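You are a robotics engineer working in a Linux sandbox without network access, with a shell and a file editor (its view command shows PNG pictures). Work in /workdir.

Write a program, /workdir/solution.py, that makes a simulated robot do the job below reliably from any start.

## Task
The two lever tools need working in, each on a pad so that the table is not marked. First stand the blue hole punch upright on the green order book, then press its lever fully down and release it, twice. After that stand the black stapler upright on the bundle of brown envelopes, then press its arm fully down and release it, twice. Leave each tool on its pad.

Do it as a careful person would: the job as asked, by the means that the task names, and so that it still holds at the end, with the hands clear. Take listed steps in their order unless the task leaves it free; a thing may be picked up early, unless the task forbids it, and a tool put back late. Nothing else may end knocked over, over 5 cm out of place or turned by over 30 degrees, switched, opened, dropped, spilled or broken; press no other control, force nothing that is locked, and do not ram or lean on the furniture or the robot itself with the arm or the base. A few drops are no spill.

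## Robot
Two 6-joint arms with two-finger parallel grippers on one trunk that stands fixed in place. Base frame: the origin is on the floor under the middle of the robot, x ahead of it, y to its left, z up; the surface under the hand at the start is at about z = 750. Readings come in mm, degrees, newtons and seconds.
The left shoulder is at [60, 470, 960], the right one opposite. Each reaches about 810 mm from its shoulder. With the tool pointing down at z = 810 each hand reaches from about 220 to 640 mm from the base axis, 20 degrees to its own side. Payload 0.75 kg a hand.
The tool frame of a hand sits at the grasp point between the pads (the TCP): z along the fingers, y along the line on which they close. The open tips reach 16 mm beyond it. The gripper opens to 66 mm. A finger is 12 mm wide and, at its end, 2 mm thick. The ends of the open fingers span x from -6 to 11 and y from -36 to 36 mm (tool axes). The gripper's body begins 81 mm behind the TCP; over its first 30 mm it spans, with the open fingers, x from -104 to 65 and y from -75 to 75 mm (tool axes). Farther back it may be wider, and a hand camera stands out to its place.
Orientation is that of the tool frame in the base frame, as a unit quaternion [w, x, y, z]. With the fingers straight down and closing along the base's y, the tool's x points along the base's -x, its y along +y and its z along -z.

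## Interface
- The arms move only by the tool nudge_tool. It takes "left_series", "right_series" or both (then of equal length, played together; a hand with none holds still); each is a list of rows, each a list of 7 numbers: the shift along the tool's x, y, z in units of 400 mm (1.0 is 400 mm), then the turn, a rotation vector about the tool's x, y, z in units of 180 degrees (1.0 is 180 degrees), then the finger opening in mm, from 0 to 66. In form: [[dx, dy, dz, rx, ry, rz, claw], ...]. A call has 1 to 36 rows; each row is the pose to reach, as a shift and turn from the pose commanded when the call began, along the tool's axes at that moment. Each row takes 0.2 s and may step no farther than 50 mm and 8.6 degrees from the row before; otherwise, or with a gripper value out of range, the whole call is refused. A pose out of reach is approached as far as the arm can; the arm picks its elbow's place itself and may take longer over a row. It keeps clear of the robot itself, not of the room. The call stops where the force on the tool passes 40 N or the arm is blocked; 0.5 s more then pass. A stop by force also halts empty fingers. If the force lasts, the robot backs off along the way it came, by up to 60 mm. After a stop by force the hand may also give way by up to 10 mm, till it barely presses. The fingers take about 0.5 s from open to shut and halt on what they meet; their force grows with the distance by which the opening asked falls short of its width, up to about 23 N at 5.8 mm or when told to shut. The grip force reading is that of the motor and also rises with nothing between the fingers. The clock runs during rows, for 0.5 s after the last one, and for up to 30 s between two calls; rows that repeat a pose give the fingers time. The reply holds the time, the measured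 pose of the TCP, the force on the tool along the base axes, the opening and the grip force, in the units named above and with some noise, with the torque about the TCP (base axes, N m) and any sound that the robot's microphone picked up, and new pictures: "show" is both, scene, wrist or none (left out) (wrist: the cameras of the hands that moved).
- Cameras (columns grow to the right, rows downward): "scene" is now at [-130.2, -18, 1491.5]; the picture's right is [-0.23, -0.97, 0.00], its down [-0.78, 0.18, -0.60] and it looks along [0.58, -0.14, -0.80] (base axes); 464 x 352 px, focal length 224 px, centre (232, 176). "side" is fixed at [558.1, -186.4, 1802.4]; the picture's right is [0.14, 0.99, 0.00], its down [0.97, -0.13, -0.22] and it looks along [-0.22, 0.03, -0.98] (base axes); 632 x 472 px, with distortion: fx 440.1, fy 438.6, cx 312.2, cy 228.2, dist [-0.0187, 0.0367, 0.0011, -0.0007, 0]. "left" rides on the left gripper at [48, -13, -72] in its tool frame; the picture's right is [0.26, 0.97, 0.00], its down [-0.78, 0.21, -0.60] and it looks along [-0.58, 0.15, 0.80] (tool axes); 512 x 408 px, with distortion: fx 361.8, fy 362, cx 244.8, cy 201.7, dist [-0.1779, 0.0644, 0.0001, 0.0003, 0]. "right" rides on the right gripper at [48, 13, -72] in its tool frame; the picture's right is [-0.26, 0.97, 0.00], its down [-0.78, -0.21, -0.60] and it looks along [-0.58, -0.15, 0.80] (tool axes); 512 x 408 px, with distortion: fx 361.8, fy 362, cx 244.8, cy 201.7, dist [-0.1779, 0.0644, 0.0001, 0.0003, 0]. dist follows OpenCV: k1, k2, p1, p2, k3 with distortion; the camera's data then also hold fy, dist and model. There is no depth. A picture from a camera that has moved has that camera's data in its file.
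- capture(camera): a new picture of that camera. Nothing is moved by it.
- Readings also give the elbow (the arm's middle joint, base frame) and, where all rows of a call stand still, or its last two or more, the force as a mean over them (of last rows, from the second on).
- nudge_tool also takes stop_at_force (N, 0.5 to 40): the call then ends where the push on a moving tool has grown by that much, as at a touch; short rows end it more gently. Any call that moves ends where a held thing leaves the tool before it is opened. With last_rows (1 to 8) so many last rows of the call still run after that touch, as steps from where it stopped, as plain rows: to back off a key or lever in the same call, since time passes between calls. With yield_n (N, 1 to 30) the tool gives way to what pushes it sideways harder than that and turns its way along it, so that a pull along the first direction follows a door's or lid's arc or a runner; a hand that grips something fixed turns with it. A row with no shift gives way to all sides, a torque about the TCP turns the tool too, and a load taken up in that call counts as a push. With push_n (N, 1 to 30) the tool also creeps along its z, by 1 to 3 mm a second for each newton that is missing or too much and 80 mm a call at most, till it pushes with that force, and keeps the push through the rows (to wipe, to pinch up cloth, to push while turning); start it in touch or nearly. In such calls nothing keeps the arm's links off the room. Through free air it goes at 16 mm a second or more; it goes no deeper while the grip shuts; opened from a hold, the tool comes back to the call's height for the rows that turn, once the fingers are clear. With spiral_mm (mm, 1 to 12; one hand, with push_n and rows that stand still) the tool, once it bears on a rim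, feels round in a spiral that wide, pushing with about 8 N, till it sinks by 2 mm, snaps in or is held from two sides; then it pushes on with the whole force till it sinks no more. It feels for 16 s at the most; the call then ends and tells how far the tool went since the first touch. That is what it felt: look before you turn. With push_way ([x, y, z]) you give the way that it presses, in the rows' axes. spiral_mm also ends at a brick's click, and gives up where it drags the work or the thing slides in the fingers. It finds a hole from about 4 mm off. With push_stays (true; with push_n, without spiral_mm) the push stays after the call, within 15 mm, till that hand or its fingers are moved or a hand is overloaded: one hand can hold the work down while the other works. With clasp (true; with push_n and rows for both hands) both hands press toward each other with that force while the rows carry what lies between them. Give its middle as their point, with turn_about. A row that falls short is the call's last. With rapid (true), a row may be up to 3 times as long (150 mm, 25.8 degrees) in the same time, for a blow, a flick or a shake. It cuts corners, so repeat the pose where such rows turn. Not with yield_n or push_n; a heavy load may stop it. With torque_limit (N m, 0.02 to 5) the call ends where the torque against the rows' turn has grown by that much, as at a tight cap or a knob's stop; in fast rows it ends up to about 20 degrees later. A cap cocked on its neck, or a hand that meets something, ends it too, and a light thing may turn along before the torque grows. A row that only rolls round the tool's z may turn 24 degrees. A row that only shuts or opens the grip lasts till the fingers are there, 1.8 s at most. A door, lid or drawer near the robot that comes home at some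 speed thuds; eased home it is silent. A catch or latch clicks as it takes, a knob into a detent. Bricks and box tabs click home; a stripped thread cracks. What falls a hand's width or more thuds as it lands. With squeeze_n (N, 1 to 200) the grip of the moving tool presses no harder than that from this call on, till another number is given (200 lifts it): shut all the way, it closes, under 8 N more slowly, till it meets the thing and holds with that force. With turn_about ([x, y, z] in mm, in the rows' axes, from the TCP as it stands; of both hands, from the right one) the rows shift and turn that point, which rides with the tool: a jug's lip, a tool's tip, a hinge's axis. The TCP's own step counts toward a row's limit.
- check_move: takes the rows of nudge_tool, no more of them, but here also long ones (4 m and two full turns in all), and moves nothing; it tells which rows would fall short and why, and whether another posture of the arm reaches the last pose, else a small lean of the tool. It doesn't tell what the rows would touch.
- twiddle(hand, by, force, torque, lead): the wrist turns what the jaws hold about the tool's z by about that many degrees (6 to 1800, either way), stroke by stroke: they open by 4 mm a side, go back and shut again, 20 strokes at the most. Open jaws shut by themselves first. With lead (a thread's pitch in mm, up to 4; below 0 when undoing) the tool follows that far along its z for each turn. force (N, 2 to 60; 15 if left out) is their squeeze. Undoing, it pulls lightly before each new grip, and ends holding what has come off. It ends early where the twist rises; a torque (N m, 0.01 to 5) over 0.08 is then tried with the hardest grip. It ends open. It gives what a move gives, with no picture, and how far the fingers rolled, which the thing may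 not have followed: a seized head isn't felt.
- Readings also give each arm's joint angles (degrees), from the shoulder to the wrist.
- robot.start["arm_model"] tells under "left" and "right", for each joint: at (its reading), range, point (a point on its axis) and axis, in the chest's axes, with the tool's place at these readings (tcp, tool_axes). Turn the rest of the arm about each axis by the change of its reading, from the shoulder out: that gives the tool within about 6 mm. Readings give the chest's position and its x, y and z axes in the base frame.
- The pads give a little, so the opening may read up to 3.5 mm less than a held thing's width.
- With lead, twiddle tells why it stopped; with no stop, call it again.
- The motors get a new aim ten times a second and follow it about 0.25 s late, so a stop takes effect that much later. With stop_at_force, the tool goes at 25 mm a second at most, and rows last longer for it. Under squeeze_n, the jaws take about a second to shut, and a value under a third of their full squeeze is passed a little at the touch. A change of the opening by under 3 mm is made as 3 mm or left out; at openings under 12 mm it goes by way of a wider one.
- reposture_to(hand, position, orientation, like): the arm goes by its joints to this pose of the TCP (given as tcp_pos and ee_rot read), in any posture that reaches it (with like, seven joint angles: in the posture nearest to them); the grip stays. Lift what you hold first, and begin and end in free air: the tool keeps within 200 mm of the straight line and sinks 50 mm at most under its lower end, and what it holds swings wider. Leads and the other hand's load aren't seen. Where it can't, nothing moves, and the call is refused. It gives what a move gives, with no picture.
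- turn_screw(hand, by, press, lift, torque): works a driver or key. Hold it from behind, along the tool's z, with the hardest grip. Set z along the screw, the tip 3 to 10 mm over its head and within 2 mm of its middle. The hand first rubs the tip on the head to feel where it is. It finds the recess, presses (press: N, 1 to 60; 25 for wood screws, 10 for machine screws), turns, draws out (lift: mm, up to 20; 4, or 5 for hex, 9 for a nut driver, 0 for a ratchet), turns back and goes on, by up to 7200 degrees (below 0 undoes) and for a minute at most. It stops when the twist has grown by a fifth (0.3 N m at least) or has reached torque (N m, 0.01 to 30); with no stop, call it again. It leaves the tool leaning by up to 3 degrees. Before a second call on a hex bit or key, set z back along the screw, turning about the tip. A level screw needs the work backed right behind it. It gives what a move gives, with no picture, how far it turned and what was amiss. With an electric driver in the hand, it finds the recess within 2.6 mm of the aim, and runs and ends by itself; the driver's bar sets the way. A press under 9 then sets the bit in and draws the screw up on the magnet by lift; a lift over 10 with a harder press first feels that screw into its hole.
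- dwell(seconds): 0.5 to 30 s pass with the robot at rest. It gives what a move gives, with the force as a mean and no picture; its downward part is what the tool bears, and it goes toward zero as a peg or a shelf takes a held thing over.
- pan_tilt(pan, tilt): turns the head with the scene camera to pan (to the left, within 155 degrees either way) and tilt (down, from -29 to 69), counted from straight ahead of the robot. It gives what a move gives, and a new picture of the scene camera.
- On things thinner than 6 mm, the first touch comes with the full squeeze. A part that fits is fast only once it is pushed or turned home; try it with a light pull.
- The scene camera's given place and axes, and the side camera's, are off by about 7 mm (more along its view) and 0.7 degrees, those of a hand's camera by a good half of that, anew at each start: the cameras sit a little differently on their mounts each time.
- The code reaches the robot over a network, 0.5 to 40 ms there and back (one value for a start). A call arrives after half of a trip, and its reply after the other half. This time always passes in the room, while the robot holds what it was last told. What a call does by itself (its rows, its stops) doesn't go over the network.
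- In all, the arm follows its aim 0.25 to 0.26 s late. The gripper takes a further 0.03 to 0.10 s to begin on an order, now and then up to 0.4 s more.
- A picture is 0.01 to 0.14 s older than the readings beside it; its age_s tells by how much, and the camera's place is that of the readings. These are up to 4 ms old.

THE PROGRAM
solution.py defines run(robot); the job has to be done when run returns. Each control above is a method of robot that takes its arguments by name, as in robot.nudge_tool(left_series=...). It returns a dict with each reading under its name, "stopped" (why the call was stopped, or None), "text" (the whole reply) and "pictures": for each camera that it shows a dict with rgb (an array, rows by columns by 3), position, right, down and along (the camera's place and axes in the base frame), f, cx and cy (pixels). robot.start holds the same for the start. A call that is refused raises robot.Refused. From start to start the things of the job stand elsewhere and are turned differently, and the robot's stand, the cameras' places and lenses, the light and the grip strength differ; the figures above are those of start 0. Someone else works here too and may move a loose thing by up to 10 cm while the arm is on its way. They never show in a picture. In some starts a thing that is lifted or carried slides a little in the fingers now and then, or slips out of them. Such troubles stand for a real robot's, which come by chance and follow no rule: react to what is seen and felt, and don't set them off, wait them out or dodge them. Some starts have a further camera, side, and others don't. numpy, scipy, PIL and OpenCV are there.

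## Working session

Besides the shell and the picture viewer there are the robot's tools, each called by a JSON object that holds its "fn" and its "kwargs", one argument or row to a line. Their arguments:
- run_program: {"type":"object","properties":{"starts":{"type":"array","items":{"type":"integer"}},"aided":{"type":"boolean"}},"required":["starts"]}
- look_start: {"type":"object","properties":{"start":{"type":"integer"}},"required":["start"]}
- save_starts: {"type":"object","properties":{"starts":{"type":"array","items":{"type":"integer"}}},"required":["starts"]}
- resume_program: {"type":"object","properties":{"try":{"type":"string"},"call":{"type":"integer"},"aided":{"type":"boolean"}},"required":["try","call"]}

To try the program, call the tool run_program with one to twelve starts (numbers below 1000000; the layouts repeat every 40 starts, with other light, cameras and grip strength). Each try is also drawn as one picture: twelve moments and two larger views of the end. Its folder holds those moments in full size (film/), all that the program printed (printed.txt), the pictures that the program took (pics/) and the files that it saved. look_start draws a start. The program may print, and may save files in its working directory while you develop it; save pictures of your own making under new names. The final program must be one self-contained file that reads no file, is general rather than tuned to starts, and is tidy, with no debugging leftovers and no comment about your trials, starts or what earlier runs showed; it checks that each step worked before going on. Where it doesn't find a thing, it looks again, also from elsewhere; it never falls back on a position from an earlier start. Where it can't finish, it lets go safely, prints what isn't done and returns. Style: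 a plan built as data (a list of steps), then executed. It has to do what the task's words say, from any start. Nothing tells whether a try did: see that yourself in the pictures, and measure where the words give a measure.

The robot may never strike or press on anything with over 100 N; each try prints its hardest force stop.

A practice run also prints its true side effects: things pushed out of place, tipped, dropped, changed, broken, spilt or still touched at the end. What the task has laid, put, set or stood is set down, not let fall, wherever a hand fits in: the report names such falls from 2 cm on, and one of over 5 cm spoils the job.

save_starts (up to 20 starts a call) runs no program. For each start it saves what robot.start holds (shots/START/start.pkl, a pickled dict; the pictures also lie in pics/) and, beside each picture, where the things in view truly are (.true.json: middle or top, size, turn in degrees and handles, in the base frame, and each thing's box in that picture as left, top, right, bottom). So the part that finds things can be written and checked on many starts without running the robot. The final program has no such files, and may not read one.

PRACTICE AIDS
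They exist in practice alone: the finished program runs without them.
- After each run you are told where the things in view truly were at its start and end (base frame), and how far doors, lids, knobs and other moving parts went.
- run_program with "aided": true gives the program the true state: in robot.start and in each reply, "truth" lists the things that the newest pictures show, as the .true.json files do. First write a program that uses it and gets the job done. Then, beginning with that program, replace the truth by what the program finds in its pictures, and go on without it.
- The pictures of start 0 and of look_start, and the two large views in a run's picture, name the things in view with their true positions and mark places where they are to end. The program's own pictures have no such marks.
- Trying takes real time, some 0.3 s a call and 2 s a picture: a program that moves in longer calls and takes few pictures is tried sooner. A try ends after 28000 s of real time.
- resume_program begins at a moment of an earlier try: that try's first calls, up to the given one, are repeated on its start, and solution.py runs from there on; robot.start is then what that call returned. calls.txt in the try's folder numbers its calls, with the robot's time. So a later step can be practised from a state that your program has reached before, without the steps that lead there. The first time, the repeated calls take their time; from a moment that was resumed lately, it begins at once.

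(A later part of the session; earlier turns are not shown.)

View /workdir/dev/m1.png

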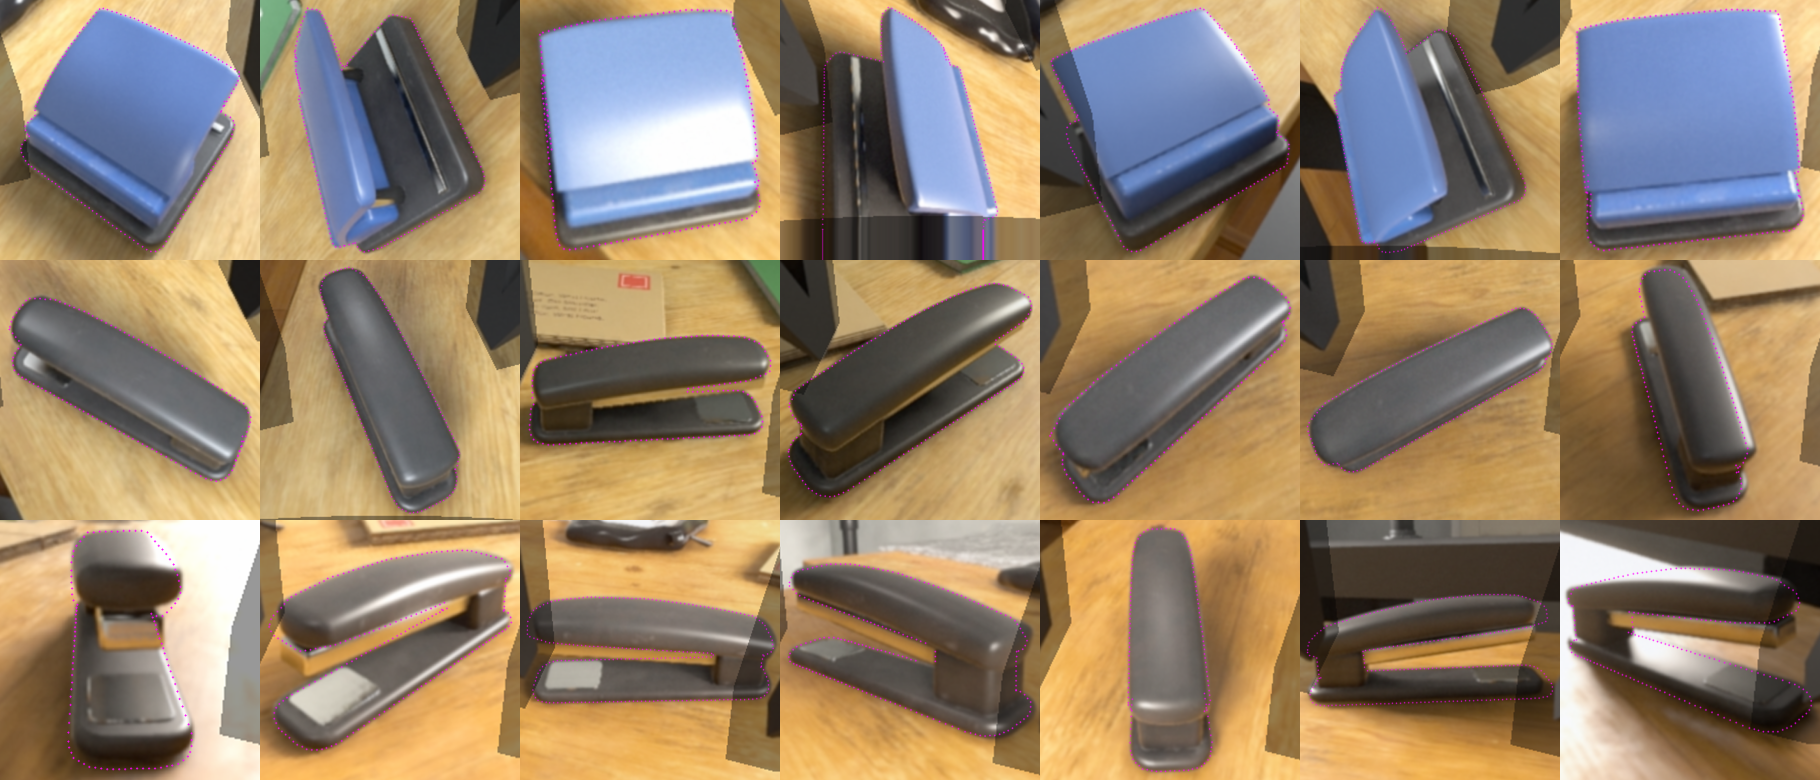

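```bash
cd /workdir; ls; ls dev runs; wc -l dev/*.py; cat dev/kin.py
```

```text
dev
pics
runs
shots
solution.py
start0
dev:
__pycache__
crops.py
data.py
fit0.py
kin.py
m1.png
m2.png
mont.py
mot.py
rect.py
shape.py
shapes.json
t1.py
t2.py
t3.py
tr.py
tr2.py
v.py
v2.py
vis.py
z.py

runs:
003_start2
004_start3
005_start3
006_start40
006_start41
006_start42
006_start43
006_start44
006_start45
006_start46
006_start47
006_start48
006_start49
006_start50
006_start57
   19 dev/crops.py
   12 dev/data.py
   29 dev/fit0.py
   53 dev/kin.py
   18 dev/mont.py
   57 dev/mot.py
   13 dev/rect.py
   32 dev/shape.py
   10 dev/t1.py
    7 dev/t2.py
   14 dev/t3.py
   13 dev/tr.py
   11 dev/tr2.py
   14 dev/v.py
   16 dev/v2.py
  108 dev/vis.py
    9 dev/z.py
  435 total
import math
import numpy as np
import cv2
from scipy.spatial.transform import Rotation as Rot

def unit(v):
    v = np.asarray(v, float); return v / np.linalg.norm(v)
def rotv(v): return Rot.from_rotvec(v).as_matrix()
def logr(R): return Rot.from_matrix(R).as_rotvec()
def rx(d): return rotv([math.radians(d), 0, 0])
def ry(d): return rotv([0, math.radians(d), 0])
def rz(d): return rotv([0, 0, math.radians(d)])
def from_quat(q): return Rot.from_quat([q[1], q[2], q[3], q[0]]).as_matrix()
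def to_quat(R):
    q = Rot.from_matrix(R).as_quat(); return [float(q[3]), float(q[0]), float(q[1]), float(q[2])]
def wrap(a): return (a + 180) % 360 - 180
L1, L2, L3, BEND = 305.9, 300.0, 199.7, 11.3
LO = np.array([-175, -104, 2, -175, -105, -175.]); HI = np.array([175, 70, 178, 175, 126, 175.])
def shoulder(side): return np.array([60, 470 if side == 'left' else -470, 960.])
def fk(side, q):
    s = -1 if side == 'left' else 1
    A = rz(s*q[0]); e = shoulder(side) + A @ ry(q[1]+BEND) @ [0,0,L1]
    B = A @ ry(q[1]+q[2]); w = e + B @ [0,0,L2]
    R = B @ rz(s*q[3]) @ ry(q[4]) @ rz(s*q[5])
    return w + R[:,2]*L3, R, e, w
def ik(side, p, R):
    s = -1 if side == 'left' else 1
    w = p - R[:,2]*L3 - shoulder(side)
    d = np.linalg.norm(w)
    c = (d*d - L1*L1 - L2*L2)/(2*L1*L2)
    if abs(c) > 1: return []
    b = math.acos(c)
    up = math.atan2(math.hypot(w[0], w[1]), w[2]) - math.atan2(L2*math.sin(b), L1+L2*c)
    h = math.degrees(math.atan2(w[1], w[0]))
    q2 = math.degrees(up) - BEND; q3 = math.degrees(b) + BEND
    M = (rz(h) @ ry(q2+q3)).T @ R
    t = math.degrees(math.acos(np.clip(M[2,2], -1, 1)))
    a = math.degrees(math.atan2(M[1,2], M[0,2])); g = math.degrees(math.atan2(M[2,1], -M[2,0]))
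    out = []
    for q in ([s*h, q2, q3, s*a, t, s*g], [s*h, q2, q3, s*wrap(a+180), -t, s*wrap(g+180)]):
        q = np.array(q)
        if (q > LO).all() and (q < HI).all(): out.append(q)
    return out
CAM = {'left': (np.array([48,-13,-72.]), np.array([[0.26,0.97,0],[-0.78,0.21,-0.60],[-0.58,0.15,0.80]]).T),
       'right': (np.array([48,13,-72.]), np.array([[-0.26,0.97,0],[-0.78,-0.21,-0.60],[-0.58,-0.15,0.80]]).T)}
for k,(c,M) in list(CAM.items()):
    U,_,V=np.linalg.svd(M); CAM[k]=(c,U@V)
def look(side, eye, target, roll=0):
    """tool pose for the camera at eye looking at target; roll 0: picture upside down (usual)"""
    z = unit(np.array(target,float)-eye); y = unit(np.array([0,0,1.])-z*z[2]); x = np.cross(y,z)
    Rc = np.c_[x,y,z] @ rz(roll)
    c,M = CAM[side]; R = Rc @ M.T
    return eye - R@c, R
```

```bash
cd /workdir; cat dev/mot.py; cat dev/vis.py
```

```text
from kin import *
import pickle
np.set_printoptions(suppress=True,linewidth=200)
class Rob:
    def __init__(s, robot):
        s.r = robot; s.last = robot.start; s.claw = {'left':66,'right':66}; s.log=[]; s.truth={}
        s.cmd={k:s.pose(k) for k in ('left','right')}; s.quiet=False
        s.note(robot.start,'start')
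    def note(s, rep, tag, side=None):
        s.last = rep
        if side and rep['stopped'] and 'commanded pose is now the measured' in rep['stopped']: s.cmd[side]=s.pose(side)
        rep['cmd']=dict(s.cmd); rep['side']=side; s.log.append((tag,rep))
        for t in rep.get('truth',[]) or []: s.truth[t['name']] = t
        if side and not s.quiet: s.show(side,tag)
        return rep
    def pose(s, side): return np.array(s.last[side+'_tcp_pos']), from_quat(s.last[side+'_ee_rot'])
    def q(s, side): return np.delete(s.last[side+'_joint angles'],2)
    def near(s,side,p,R):
        so=ik(side,p,R); return min(so,key=lambda a:abs(a-s.q(side)).sum()) if so else None
    def show(s, side, tag=''):
        l=s.last; qc=s.near(side,*s.cmd[side])
        print(f"[{l['clock']:.1f}] {tag} p",l[side+'_tcp_pos'],'e',(s.pose(side)[0]-s.cmd[side][0]).round(1),'F',l[side+'_force'],'w',l[side+'_gripper_width'],'g',l[side+'_grasp_force'],'dq',None if qc is None else (s.q(side)-qc).round(1),l['stopped'] or '')
    def move(s, side, p, R=None, claw=None, step=35, turn=7, hold=1, tag='move', **kw):
        p0,R0 = s.cmd[side]
        if R is None: R=R0
        if claw is not None: s.claw[side]=claw
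        d = R0.T@(np.array(p)-p0); r = logr(R0.T@R)
        n = int(max(1,math.ceil(np.linalg.norm(d)/step), math.ceil(math.degrees(np.linalg.norm(r))/turn)))
        rows=[[*(d*k/n/400),*(r*k/n/math.pi),s.claw[side]] for k in range(1,n+1)]
        rows+= [rows[-1]]*hold
        rows=[[float(v) for v in r] for r in rows]
        assert len(rows)<=36
        rep=s.r.nudge_tool(**{side+'_series':rows},**kw); s.cmd[side]=(np.array(p,float),R)
        return s.note(rep,tag,side)
    def shift(s, side, d, **kw): return s.move(side, s.cmd[side][0]+d, **kw)
    def settle(s,side,p,R,n=4,tol=2):
        for i in range(n):
            p1,R1=s.pose(side); e=p-p1; r=logr(R@R1.T)
            if np.linalg.norm(e)<tol and np.linalg.norm(r)<.015: break
            s.move(side,s.cmd[side][0]+e,rotv(r)@s.cmd[side][1],tag='settle')
        p1,R1=s.pose(side); print('    settled',(p1-p).round(1),np.degrees(logr(R1@R.T)).round(1))
    def jump(s, side, p, R, q=None, tag='jump'):
        kw={}
        if q is not None: kw['like']=[float(v) for v in np.insert(q,2,0)]
        rep=s.r.reposture_to(hand=side, position=[float(v) for v in p], orientation=to_quat(R),**kw); s.cmd[side]=(np.array(p,float),R)
        return s.note(rep,tag,side)
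    def cap(s, cam, tag='cap'):
        rep=s.r.capture(camera=cam)
        s.log.append((tag,rep))
        for t in rep.get('truth',[]) or []: s.truth[t['name']] = t
        return rep
    def tell(s,*names):
        for n in names:
            t=s.truth[n]; print('   TRUE',n,t['centre'],{k:t[k] for k in('yaw','tilt','foot_top_z','now','handles') if k in t})
    def save(s): pickle.dump(s.log,open('log.pkl','wb'))
def pinch_R(head,pitch,flip):
    z=rz(head)@ry(pitch)@[1,0,0]; x=rz(head)@np.array([0,flip,0.]); return np.c_[x,np.cross(z,x),z]
from kin import *
TABLE_Z=750.
def slab(x0,x1,y0,y1,z0,z1,r,bevel=0):
    ring=lambda r,i,z:[[cx+(r-i)*math.cos(a+t),cy+(r-i)*math.sin(a+t),z] for cx,cy,a in((x1-r,y1-r,0),(x0+r,y1-r,math.pi/2),(x0+r,y0+r,math.pi),(x1-r,y0+r,-math.pi/2)) for t in np.linspace(0,math.pi/2,4)]
    return np.array(ring(r,0,z0)+ring(r,0,z1-bevel)+(ring(r,bevel,z1) if bevel else []))
P0=dict(bx=57.5,by=52.5,bz=16,br=7,hx=48,hy0=1,hy1=46,hz=38,lx=50,y0=32.5,z0=40.5,z1=53,z2=63,z3=69.6,z4=73.6,y4=-43,y5=-50,z5=74,t=6,lx4=50,m=25)
def punch_parts(bx,by,bz,br,hx,hy0,hy1,hz,lx,y0,z0,z1,z2,z3,z4,y4,y5,z5,t,lx4,m):
    rib=lambda x,y,z,t:[[s*x,y,z-d] for s in(-1,1) for d in(0,t)]
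    ribs=[rib(lx,y0,z0,3),rib(lx,16,z1,t-1),rib(lx,-4,z2,t),rib(lx,-24,z3,t),rib(lx4,y4,z4,t)+rib(m,y5,z5,t)]
    return [slab(-bx,bx,-by,by,1,bz,br,2),slab(-hx,hx,hy0,hy1,bz,hz,4,2)]+[np.array(a+b) for a,b in zip(ribs,ribs[1:])]
S0=dict(bx=75,by=19,bz=10,br=10,px0=42,px1=68,py=13,x0=-74,x1=72,w=18,zb0=42,zb1=28,t0=50,t1=56,t2=55,t3=50,t4=42,w0=11,w4=14,sh=6,wt=10)
def stapler_parts(bx,by,bz,br,px0,px1,py,x0,x1,w,zb0,zb1,t0,t1,t2,t3,t4,w0,w4,sh,wt):
    arm=[]
    for x,ww,top in((x0,w0,t0),(x0+12,w-1,(t0+3*t1)/4),(-35,w,t1),(0,w,t2),(35,w,t3),(x1-6,w,t4+1),(x1,w4,t4-3)):
        lo=np.interp(x,[-74,72],[zb0,zb1])
        arm+=[[x,s*y,z] for s in(-1,1) for y,z in((ww-2,lo),(ww,lo+3),(ww,max(lo+3,top-sh)),(ww*wt/18,top))]
    return [slab(-bx,bx,-by,by,1,bz,br,3),slab(px0,px1,-py,py,bz,32,3),np.array(arm)]
def sheet(a,b,z): return [np.array([[s*a/2,t*b/2,z] for s in(-1,1) for t in(-1,1)],float)]
PARTS={'hole punch':punch_parts(**P0),'stapler':stapler_parts(**S0),'order book':sheet(155,210,13),'bundle of envelopes':sheet(222,112,14)}

class View:
    def __init__(s,pic,tool=None,opening=66):
        rgb=pic['rgb']; h,w=rgb.shape[:2]
        s.eye=np.array(pic['position'],float); U,_,V=np.linalg.svd(np.c_[pic['right'],pic['down'],pic['along']]); s.R=U@V
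        K=np.array([[pic['f'],0,pic['cx']],[0,pic.get('fy',pic['f']),pic['cy']],[0,0,1.]])
        zoom,pad=(1,24) if tool else (2,0)
        s.f=pic['f']*zoom; s.c=np.array([pic['cx'],pic['cy']])*zoom+pad
        K2=np.array([[s.f,0,s.c[0]],[0,s.f,s.c[1]],[0,0,1]])
        mx,my=cv2.initUndistortRectifyMap(K,np.array(pic.get('dist',np.zeros(5)),float),None,K2,(w*zoom+2*pad,h*zoom+2*pad),cv2.CV_32F)
        s.rgb=cv2.remap(cv2.GaussianBlur(rgb.astype(np.float32),(0,0),0.6),mx,my,cv2.INTER_LINEAR,borderMode=cv2.BORDER_REPLICATE)
        s.ok=((mx>1)&(mx<w-2)&(my>1)&(my<h-2)).astype(np.uint8)
        s.tool=tool; s.pivot=tool[0] if tool else s.eye
        s.sigma=np.r_[[5.]*3,[.045]*3] if tool else np.r_[[4.]*3,[.007]*3]
        if tool:
            for sg in(-1,1):
                pts=np.array([[x,sg*(opening/2+y),z] for xs,ys,z in(((-11,11),(-5,7),21),((-22,22),(-6,42),-35)) for x in xs for y in ys])
                s.hide(tool[0]+pts@tool[1].T)
        R,G,B=[s.rgb[...,i]+8 for i in range(3)]
        warm=np.log(R/B); green=np.log(G/np.sqrt(R*B)); light=np.log(R+G+B)
        wood=(warm>.35)&(R>G)&(G>B)&(s.ok>0)&(R>70)
        s.w0=np.median(warm[wood]); s.l0=np.median(light[wood]); s.g0=np.median(green[wood])
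        s.warm=warm/s.w0; s.green=green-s.g0; s.light=light-s.l0; s.gr=np.log(G/R)
        sg=lambda a:1/(1+np.exp(-np.clip(a,-30,30)))
        s.isgreen=sg((s.gr-.10)/.04)*sg((np.log(G/B)-.12)/.04)*sg((1.1-np.log(G/B))/.1)
        s.isblue=sg((-warm-.1)/.07)*(1-s.isgreen)
        Y=np.maximum(R,G)-B; Y=Y/np.median(Y[wood]); s.Y=Y
        s.isdark=sg((.36-Y)/.07)*sg((-.1-s.light)/.1)*(1-s.isgreen)
        s.ev={'order book':s.isgreen,'stapler':s.isdark*sg((warm+.35)/.07),'hole punch':np.maximum(s.isdark,sg((.03-warm)/.05)*(1-s.isgreen))}
    def hide(s,X):
        cv2.fillConvexPoly(s.ok,cv2.convexHull(np.clip(s.px(X),-5e3,5e3).astype(np.int32)),0)
    def px(s,X,d=None):
        if d is not None: X=(X-s.pivot-d[:3])@rotv(d[3:])+s.pivot
        Y=(X-s.eye)@s.R
        return Y[...,:2]/np.maximum(Y[...,2:],5)*s.f+s.c
def placed(X,pose): return X@rz(pose[2]).T+[pose[0],pose[1],pose[3]]
def sample(img,uv):
    uv=uv.astype(np.float32); return cv2.remap(img,uv[...,0].reshape(-1,uv.shape[-2]),uv[...,1].reshape(-1,uv.shape[-2]),cv2.INTER_LINEAR).reshape(uv.shape[:-1]+img.shape[2:])
def outline(v,parts,pose,d,gap=4,idx=False):
    hulls=[]
    for V in parts:
        uv=v.px(placed(V,pose),d); i=cv2.convexHull(uv.astype(np.float32),returnPoints=False)[:,0]
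        e=np.roll(uv[i],-1,0)-uv[i]; L=np.linalg.norm(e,axis=1)+1e-9; n=np.c_[e[:,1],-e[:,0]]/L[:,None]
        hulls.append((V[i],uv[i],L,n,i))
    Xs,Ns,Is=[],[],[]
    for k,(V,uv,L,n,i) in enumerate(hulls):
        cum=np.r_[0,np.cumsum(L)]; t=np.arange(gap/2,cum[-1],max(gap,cum[-1]/400)); j=np.searchsorted(cum,t)-1; a=((t-cum[j])/L[j])[:,None]
        j2=(j+1)%len(V); X=V[j]*(1-a)+V[j2]*a; q=uv[j]*(1-a)+uv[j2]*a+n[j]*2.5; keep=np.ones(len(t),bool)
        for m,(_,uv2,_,n2,_) in enumerate(hulls):
            if m!=k: keep&=(q@n2.T-(uv2*n2).sum(1)).max(1)>0
        Xs.append(X[keep]); Ns.append(n[j][keep]); Is.append(np.c_[np.full(len(t),k),i[j],i[j2],a][keep])
    return (np.vstack(Xs),np.vstack(Ns))+((np.vstack(Is),) if idx else ())
def edges(v,ev,uv,n,reach,W=4):
    t=np.arange(-reach-W,reach+W+1); pts=uv[:,None]+n[:,None]*t[None,:,None]
    e=sample(ev,pts); c=np.c_[np.zeros(len(e)),np.cumsum(e,1)]; m=2*reach+1
    step=((c[:,W:W+m]-c[:,:m])-(c[:,2*W+1:]-c[:,W+1:W+1+m]))/W
    col=sample(v.rgb,pts); g=np.linalg.norm(col[:,W+1:W+1+m]-col[:,W-1:W-1+m],axis=2)/(col[:,W:W+m].sum(2)/6+60)
    g=g/(g.max(1,keepdims=True)+.1)
    good=sample(v.ok,pts)[:,W:W+m]>0
    sc=np.maximum(step,0)*(.15+g)*np.exp(-.5*(t[W:W+m]/(reach*.8))**2)*good
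    k=np.clip(sc.argmax(1),1,m-2); r=np.arange(len(k)); a,b,c_=sc[r,k-1],sc[r,k],sc[r,k+1]
    off=k-reach+np.clip(.5*(a-c_)/np.minimum(a-2*b+c_,-1e-6),-1,1)
    seen=good[:,reach]
    return off,np.clip(step[r,k],0,1)*seen*good[r,k+1]*good[r,k-1],seen
def fit(v,name,pose,d=None,reaches=(24,16,10,6,4,4),sp=(200,200,60),parts=None,sigma=None):
    parts=parts or PARTS[name]; pose=np.array(pose,float); p0=pose.copy(); d=np.zeros(6) if d is None else d.copy()
    sg=np.r_[sp,v.sigma if sigma is None else sigma]
    for reach in reaches:
        X,n=outline(v,parts,pose,d); uv=v.px(placed(X,pose),d)
        off,w,seen=edges(v,v.ev[name],uv,n,reach); goal=(uv*n).sum(1)+off
        f=lambda x:(v.px(placed(X,np.r_[x[:3],pose[3]]),x[3:])*n).sum(1)
        x=np.r_[pose[:3],d]; h=np.r_[[.1]*6,[1e-3]*3]; f0=f(x); J=np.stack([(f(x+np.eye(9)[i]*h[i])-f0)/h[i] for i in range(9)],1)
        dx=np.zeros(9); s_=max(1.,reach/4)
        for it in range(5):
            r=goal-f0-J@dx; ww=w/(1+(r/(s_*(3 if it==0 else 1)))**2)/(2*s_)**2
            H=J.T@(J*ww[:,None])+np.diag(1/sg**2); dx=np.linalg.solve(H,J.T@(ww*(goal-f0))-(x-np.r_[p0[:3],np.zeros(6)])/sg**2)
        x=x+dx; pose[:3]=x[:3]; d=x[3:]
    r=goal-f(x)
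    q=(w*np.exp(-.5*(r/1.5)**2)).sum()/max(seen.sum(),1)
    return pose,d,q,seen.mean(),np.linalg.inv(H)
def draw(v,items,k=2,crop=True):
    im=cv2.resize((255*(v.rgb[...,::-1]/255)**.75*(.6+.4*v.ok[...,None])).astype(np.uint8),None,fx=k,fy=k,interpolation=cv2.INTER_CUBIC); U=[]
    for parts,pose,d in items:
        X,n=outline(v,parts,pose,d); uv=(v.px(placed(X,pose),d)+.5)*k-.5; U.append(uv)
        for u in uv: cv2.circle(im,(int(round(u[0])),int(round(u[1]))),1,(255,0,255),-1)
    if crop:
        U=np.vstack(U); c=(U.min(0)+U.max(0))/2; h=int((U.max(0)-U.min(0)).max()/2+15); im=cv2.getRectSubPix(im,(2*h,2*h),(float(c[0]),float(c[1])))
        im=cv2.resize(im,(crop,crop),interpolation=cv2.INTER_AREA)
    return im[::-1,::-1].copy() if v.tool else im
```

```bash
cd /workdir; cat solution.py; cat dev/data.py dev/t3.py dev/rect.py dev/mont.py dev/v.py; cat dev/shapes.json
```

```text
import sys; sys.path.insert(0,'/workdir/dev')
from mot import *
def aim(side,R,target,dist,uv=(0,-0.2)):
    c,M=CAM[side]; return target-R@(c+M@unit([uv[0],uv[1],1])*dist)
def run(robot):
    B=Rob(robot); B.quiet=True; rng=np.random.default_rng(int(abs(robot.start['left_tcp_pos'][0]*10)))
    park={s:shoulder(s)+[150,0,10] for s in('left','right')}
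    try:
        for s in park: B.jump(s,park[s],ry(180))
        r=robot.pan_tilt(pan=0,tilt=45); B.note(r,'survey')
        B.cap('side','top')
        for name,dist in [('hole punch',300),('order book',420),('stapler',290),('bundle of envelopes',420)]:
            t=B.truth[name]; c=np.array(t['centre'])
            side=min(park,key=lambda s:np.linalg.norm(c-shoulder(s))) if name in('hole punch','stapler') else side
            d=c-shoulder(side); head=math.degrees(math.atan2(d[1],d[0]))
            n=0
            for k in range(200):
                if name=='hole punch' and n==1:
                    R=pinch_R(t['yaw']+90,rng.uniform(25,65),rng.choice([-1,1])); p=aim(side,R,c+[0,0,20],240,(0,-.25))
                else:
                    R=rz(head+rng.uniform(-60,60))@ry(180+rng.uniform(-25,15)); p=aim(side,R,c+rng.normal(0,8,3),dist*(1 if n==0 else .8))
                so=[q for q in ik(side,p,R) if q[2]>45 and abs(q[5])<150 and abs(q[3])<150]
                if not so or p[2]<870 or fk(side,so[0])[3][2]<960: continue
                try: B.jump(side,p,R,so[0])
                except robot.Refused as e: print(e); continue
                robot.dwell(seconds=0.5) 
                r=B.note(robot.dwell(seconds=0.5),'dw',side)
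                r2=B.cap(side,name); r2['pose']=B.pose(side); r2['q']=B.q(side); r2['side']=side; r2['cmd']=B.cmd[side]; r2['w']=r[side+'_gripper_width']; r2['all']=dict(B.truth)
                n+=1
                if n==(2 if name in('hole punch','stapler') else 1): break
            if name in('order book',): B.jump(side,park[side],ry(180))
    finally: B.save()
import sys,pickle,glob; sys.path.insert(0,'/workdir/dev')
from vis import *
from mont import mont
np.set_printoptions(suppress=True,linewidth=200,precision=1)
def items(name,old=True):
    for f in sorted(glob.glob('/workdir/runs/006_*/log.pkl'))+(['/workdir/runs/003_start2/log.pkl'] if old else []):
        last=None
        for tag,r in pickle.load(open(f,'rb')):
            if 'clock' in r: last=r
            if tag.startswith(name) and 'taken' in r:
                side=list(r['pictures'])[0]; T={t['name']:t for t in r['truth']}; t=T.get(name) or r['all'][name]
                yield f.split('/')[3][9:],side,View(r['pictures'][side],(np.array(last[side+'_tcp_pos']),from_quat(last[side+'_ee_rot']))),np.array([*t['centre'][:2],t['yaw'],750.]),r
from data import *
ims=[]
def top(v,img,pose,k=1.6):
    X,Y=np.meshgrid(np.arange(-170,170,k),np.arange(120,-120,-k)); P=placed(np.stack([X,Y,X*0+14],-1),pose)
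    uv=v.px(P).astype(np.float32); return cv2.remap(img,uv[...,0],uv[...,1],cv2.INTER_LINEAR)
g=lambda a,lo,hi:np.repeat(np.clip((a-lo)/(hi-lo)*255,0,255).astype(np.uint8)[...,None],3,2)
cols=[]
for (s,side,v,pose,r) in list(items('bundle',False))[:9]:
    sv=View(dict(pickle.load(open(f'/workdir/runs/006_start{s}/log.pkl','rb')))['survey']['pictures']['scene'])
    c=[]
    for u in(v,sv):
        c+=[top(u,u.rgb[...,::-1].copy(),pose).astype(np.uint8),g(top(u,u.warm,pose),.3,1.3),g(top(u,u.green,pose),-.3,.1)]
    cols.append(np.vstack(c))
cv2.imwrite('m1.png',np.hstack(cols))
import sys,pickle,glob; sys.path.insert(0,'/workdir/dev')
from kin import *
from mont import mont
def rect(p,z=750,x0=100,x1=900,y0=-650,y1=700,k=3):
    X,Y=np.meshgrid(np.arange(x1,x0,-k),np.arange(y1,y0,-k),indexing='ij')
    P=np.stack([X,Y,X*0+z],-1)-p['position']; Q=P@np.c_[p['right'],p['down'],p['along']]
    uv=(Q[...,:2]/Q[...,2:]*p['f']+[p['cx'],p['cy']]).astype(np.float32)
    return cv2.remap(p['rgb'][:,:,::-1],uv[...,0],uv[...,1],cv2.INTER_CUBIC)
if __name__=='__main__':
    ims=[]
    for f in sorted(glob.glob('runs/006_*/log.pkl')):
        L=dict(pickle.load(open(f,'rb'))); im=rect(L['survey']['pictures']['scene']); cv2.putText(im,f[14:16],(5,20),0,0.6,(0,255,255),2); ims.append(im)
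    cv2.imwrite('dev/m1.png',mont(ims,4))
import sys,pickle,numpy as np,cv2
def mont(ims,cols,scale=1):
    h=max(i.shape[0] for i in ims); w=max(i.shape[1] for i in ims)
    rows=(len(ims)+cols-1)//cols
    M=np.zeros((rows*h,cols*w,3),np.uint8)
    for k,i in enumerate(ims):
        r,c=divmod(k,cols); M[r*h:r*h+i.shape[0],c*w:c*w+i.shape[1]]=i
    if scale!=1: M=cv2.resize(M,None,fx=scale,fy=scale,interpolation=cv2.INTER_AREA if scale<1 else cv2.INTER_CUBIC)
    return M
if __name__=='__main__':
    cam=sys.argv[1]; a,b=int(sys.argv[2]),int(sys.argv[3])
    ims=[]
    for s in range(a,b):
        d=pickle.load(open(f'shots/{s}/start.pkl','rb'))
        if cam not in d['pictures']: continue
        im=d['pictures'][cam]['rgb'][:,:,::-1].copy()
        cv2.putText(im,str(s),(5,20),0,0.7,(0,255,255),2); ims.append(im)
    cv2.imwrite(sys.argv[4],mont(ims,int(sys.argv[5])))
import sys,pickle,cv2,numpy as np
sys.path.insert(0,'/workdir/dev')
from mont import mont
L=pickle.load(open(sys.argv[1]+'/log.pkl','rb'))
ims=[]
for tag,r in L:
    if sys.argv[2] in tag and r.get('pictures'):
        for c,p in r['pictures'].items():
            im=p['rgb'][::-1,::-1,::-1].copy() if c in('left','right') else p['rgb'][:,:,::-1].copy()
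            im=(255*(im/255.)**0.7).astype(np.uint8)
            cv2.putText(im,tag,(5,20),0,0.6,(0,255,255),2); ims.append(im)
            for t in r.get('truth',[]):
                if t['name'] in('hole punch','stapler'): print(tag,t['name'],t['centre'],t['yaw'])
cv2.imwrite('/workdir/dev/m1.png',mont(ims,int(sys.argv[3]),float(sys.argv[4])))
[{"bx": 57.5, "by": 52.5, "bz": 15.63, "br": 7, "hx": 52.42, "hy0": 0.1, "hy1": 44.92, "hz": 36.96, "lx": 54.09, "y0": 30.87, "z0": 39.01, "z1": 50.85, "z2": 61.3, "z3": 68.12, "z4": 72.83, "y4": -44.17, "y5": -47.89, "z5": 73.01, "t": 8.05, "lx4": 53.52, "m": 27.75}, {"bx": 75, "by": 19, "bz": 7.14, "br": 11.76, "px0": 43.15, "px1": 66.53, "py": 14.97, "x0": -68.06, "x1": 71.63, "w": 17.18, "zb0": 45.49, "zb1": 29.98, "t0": 53.12, "t1": 58.01, "t2": 55.59, "t3": 48.98, "t4": 40.07, "w0": 11.58, "w4": 12.19, "sh": 6.5, "wt": 12.49}]
```

```bash
cd /workdir/dev; sed -i "s/items('bundle',False)/items('bundle of envelopes',False)/" t3.py; python t3.py; cd ..; python dev/rect.py && cp dev/m1.png dev/m2.png; cd dev; python t3.py
```

```text
(no output)
```

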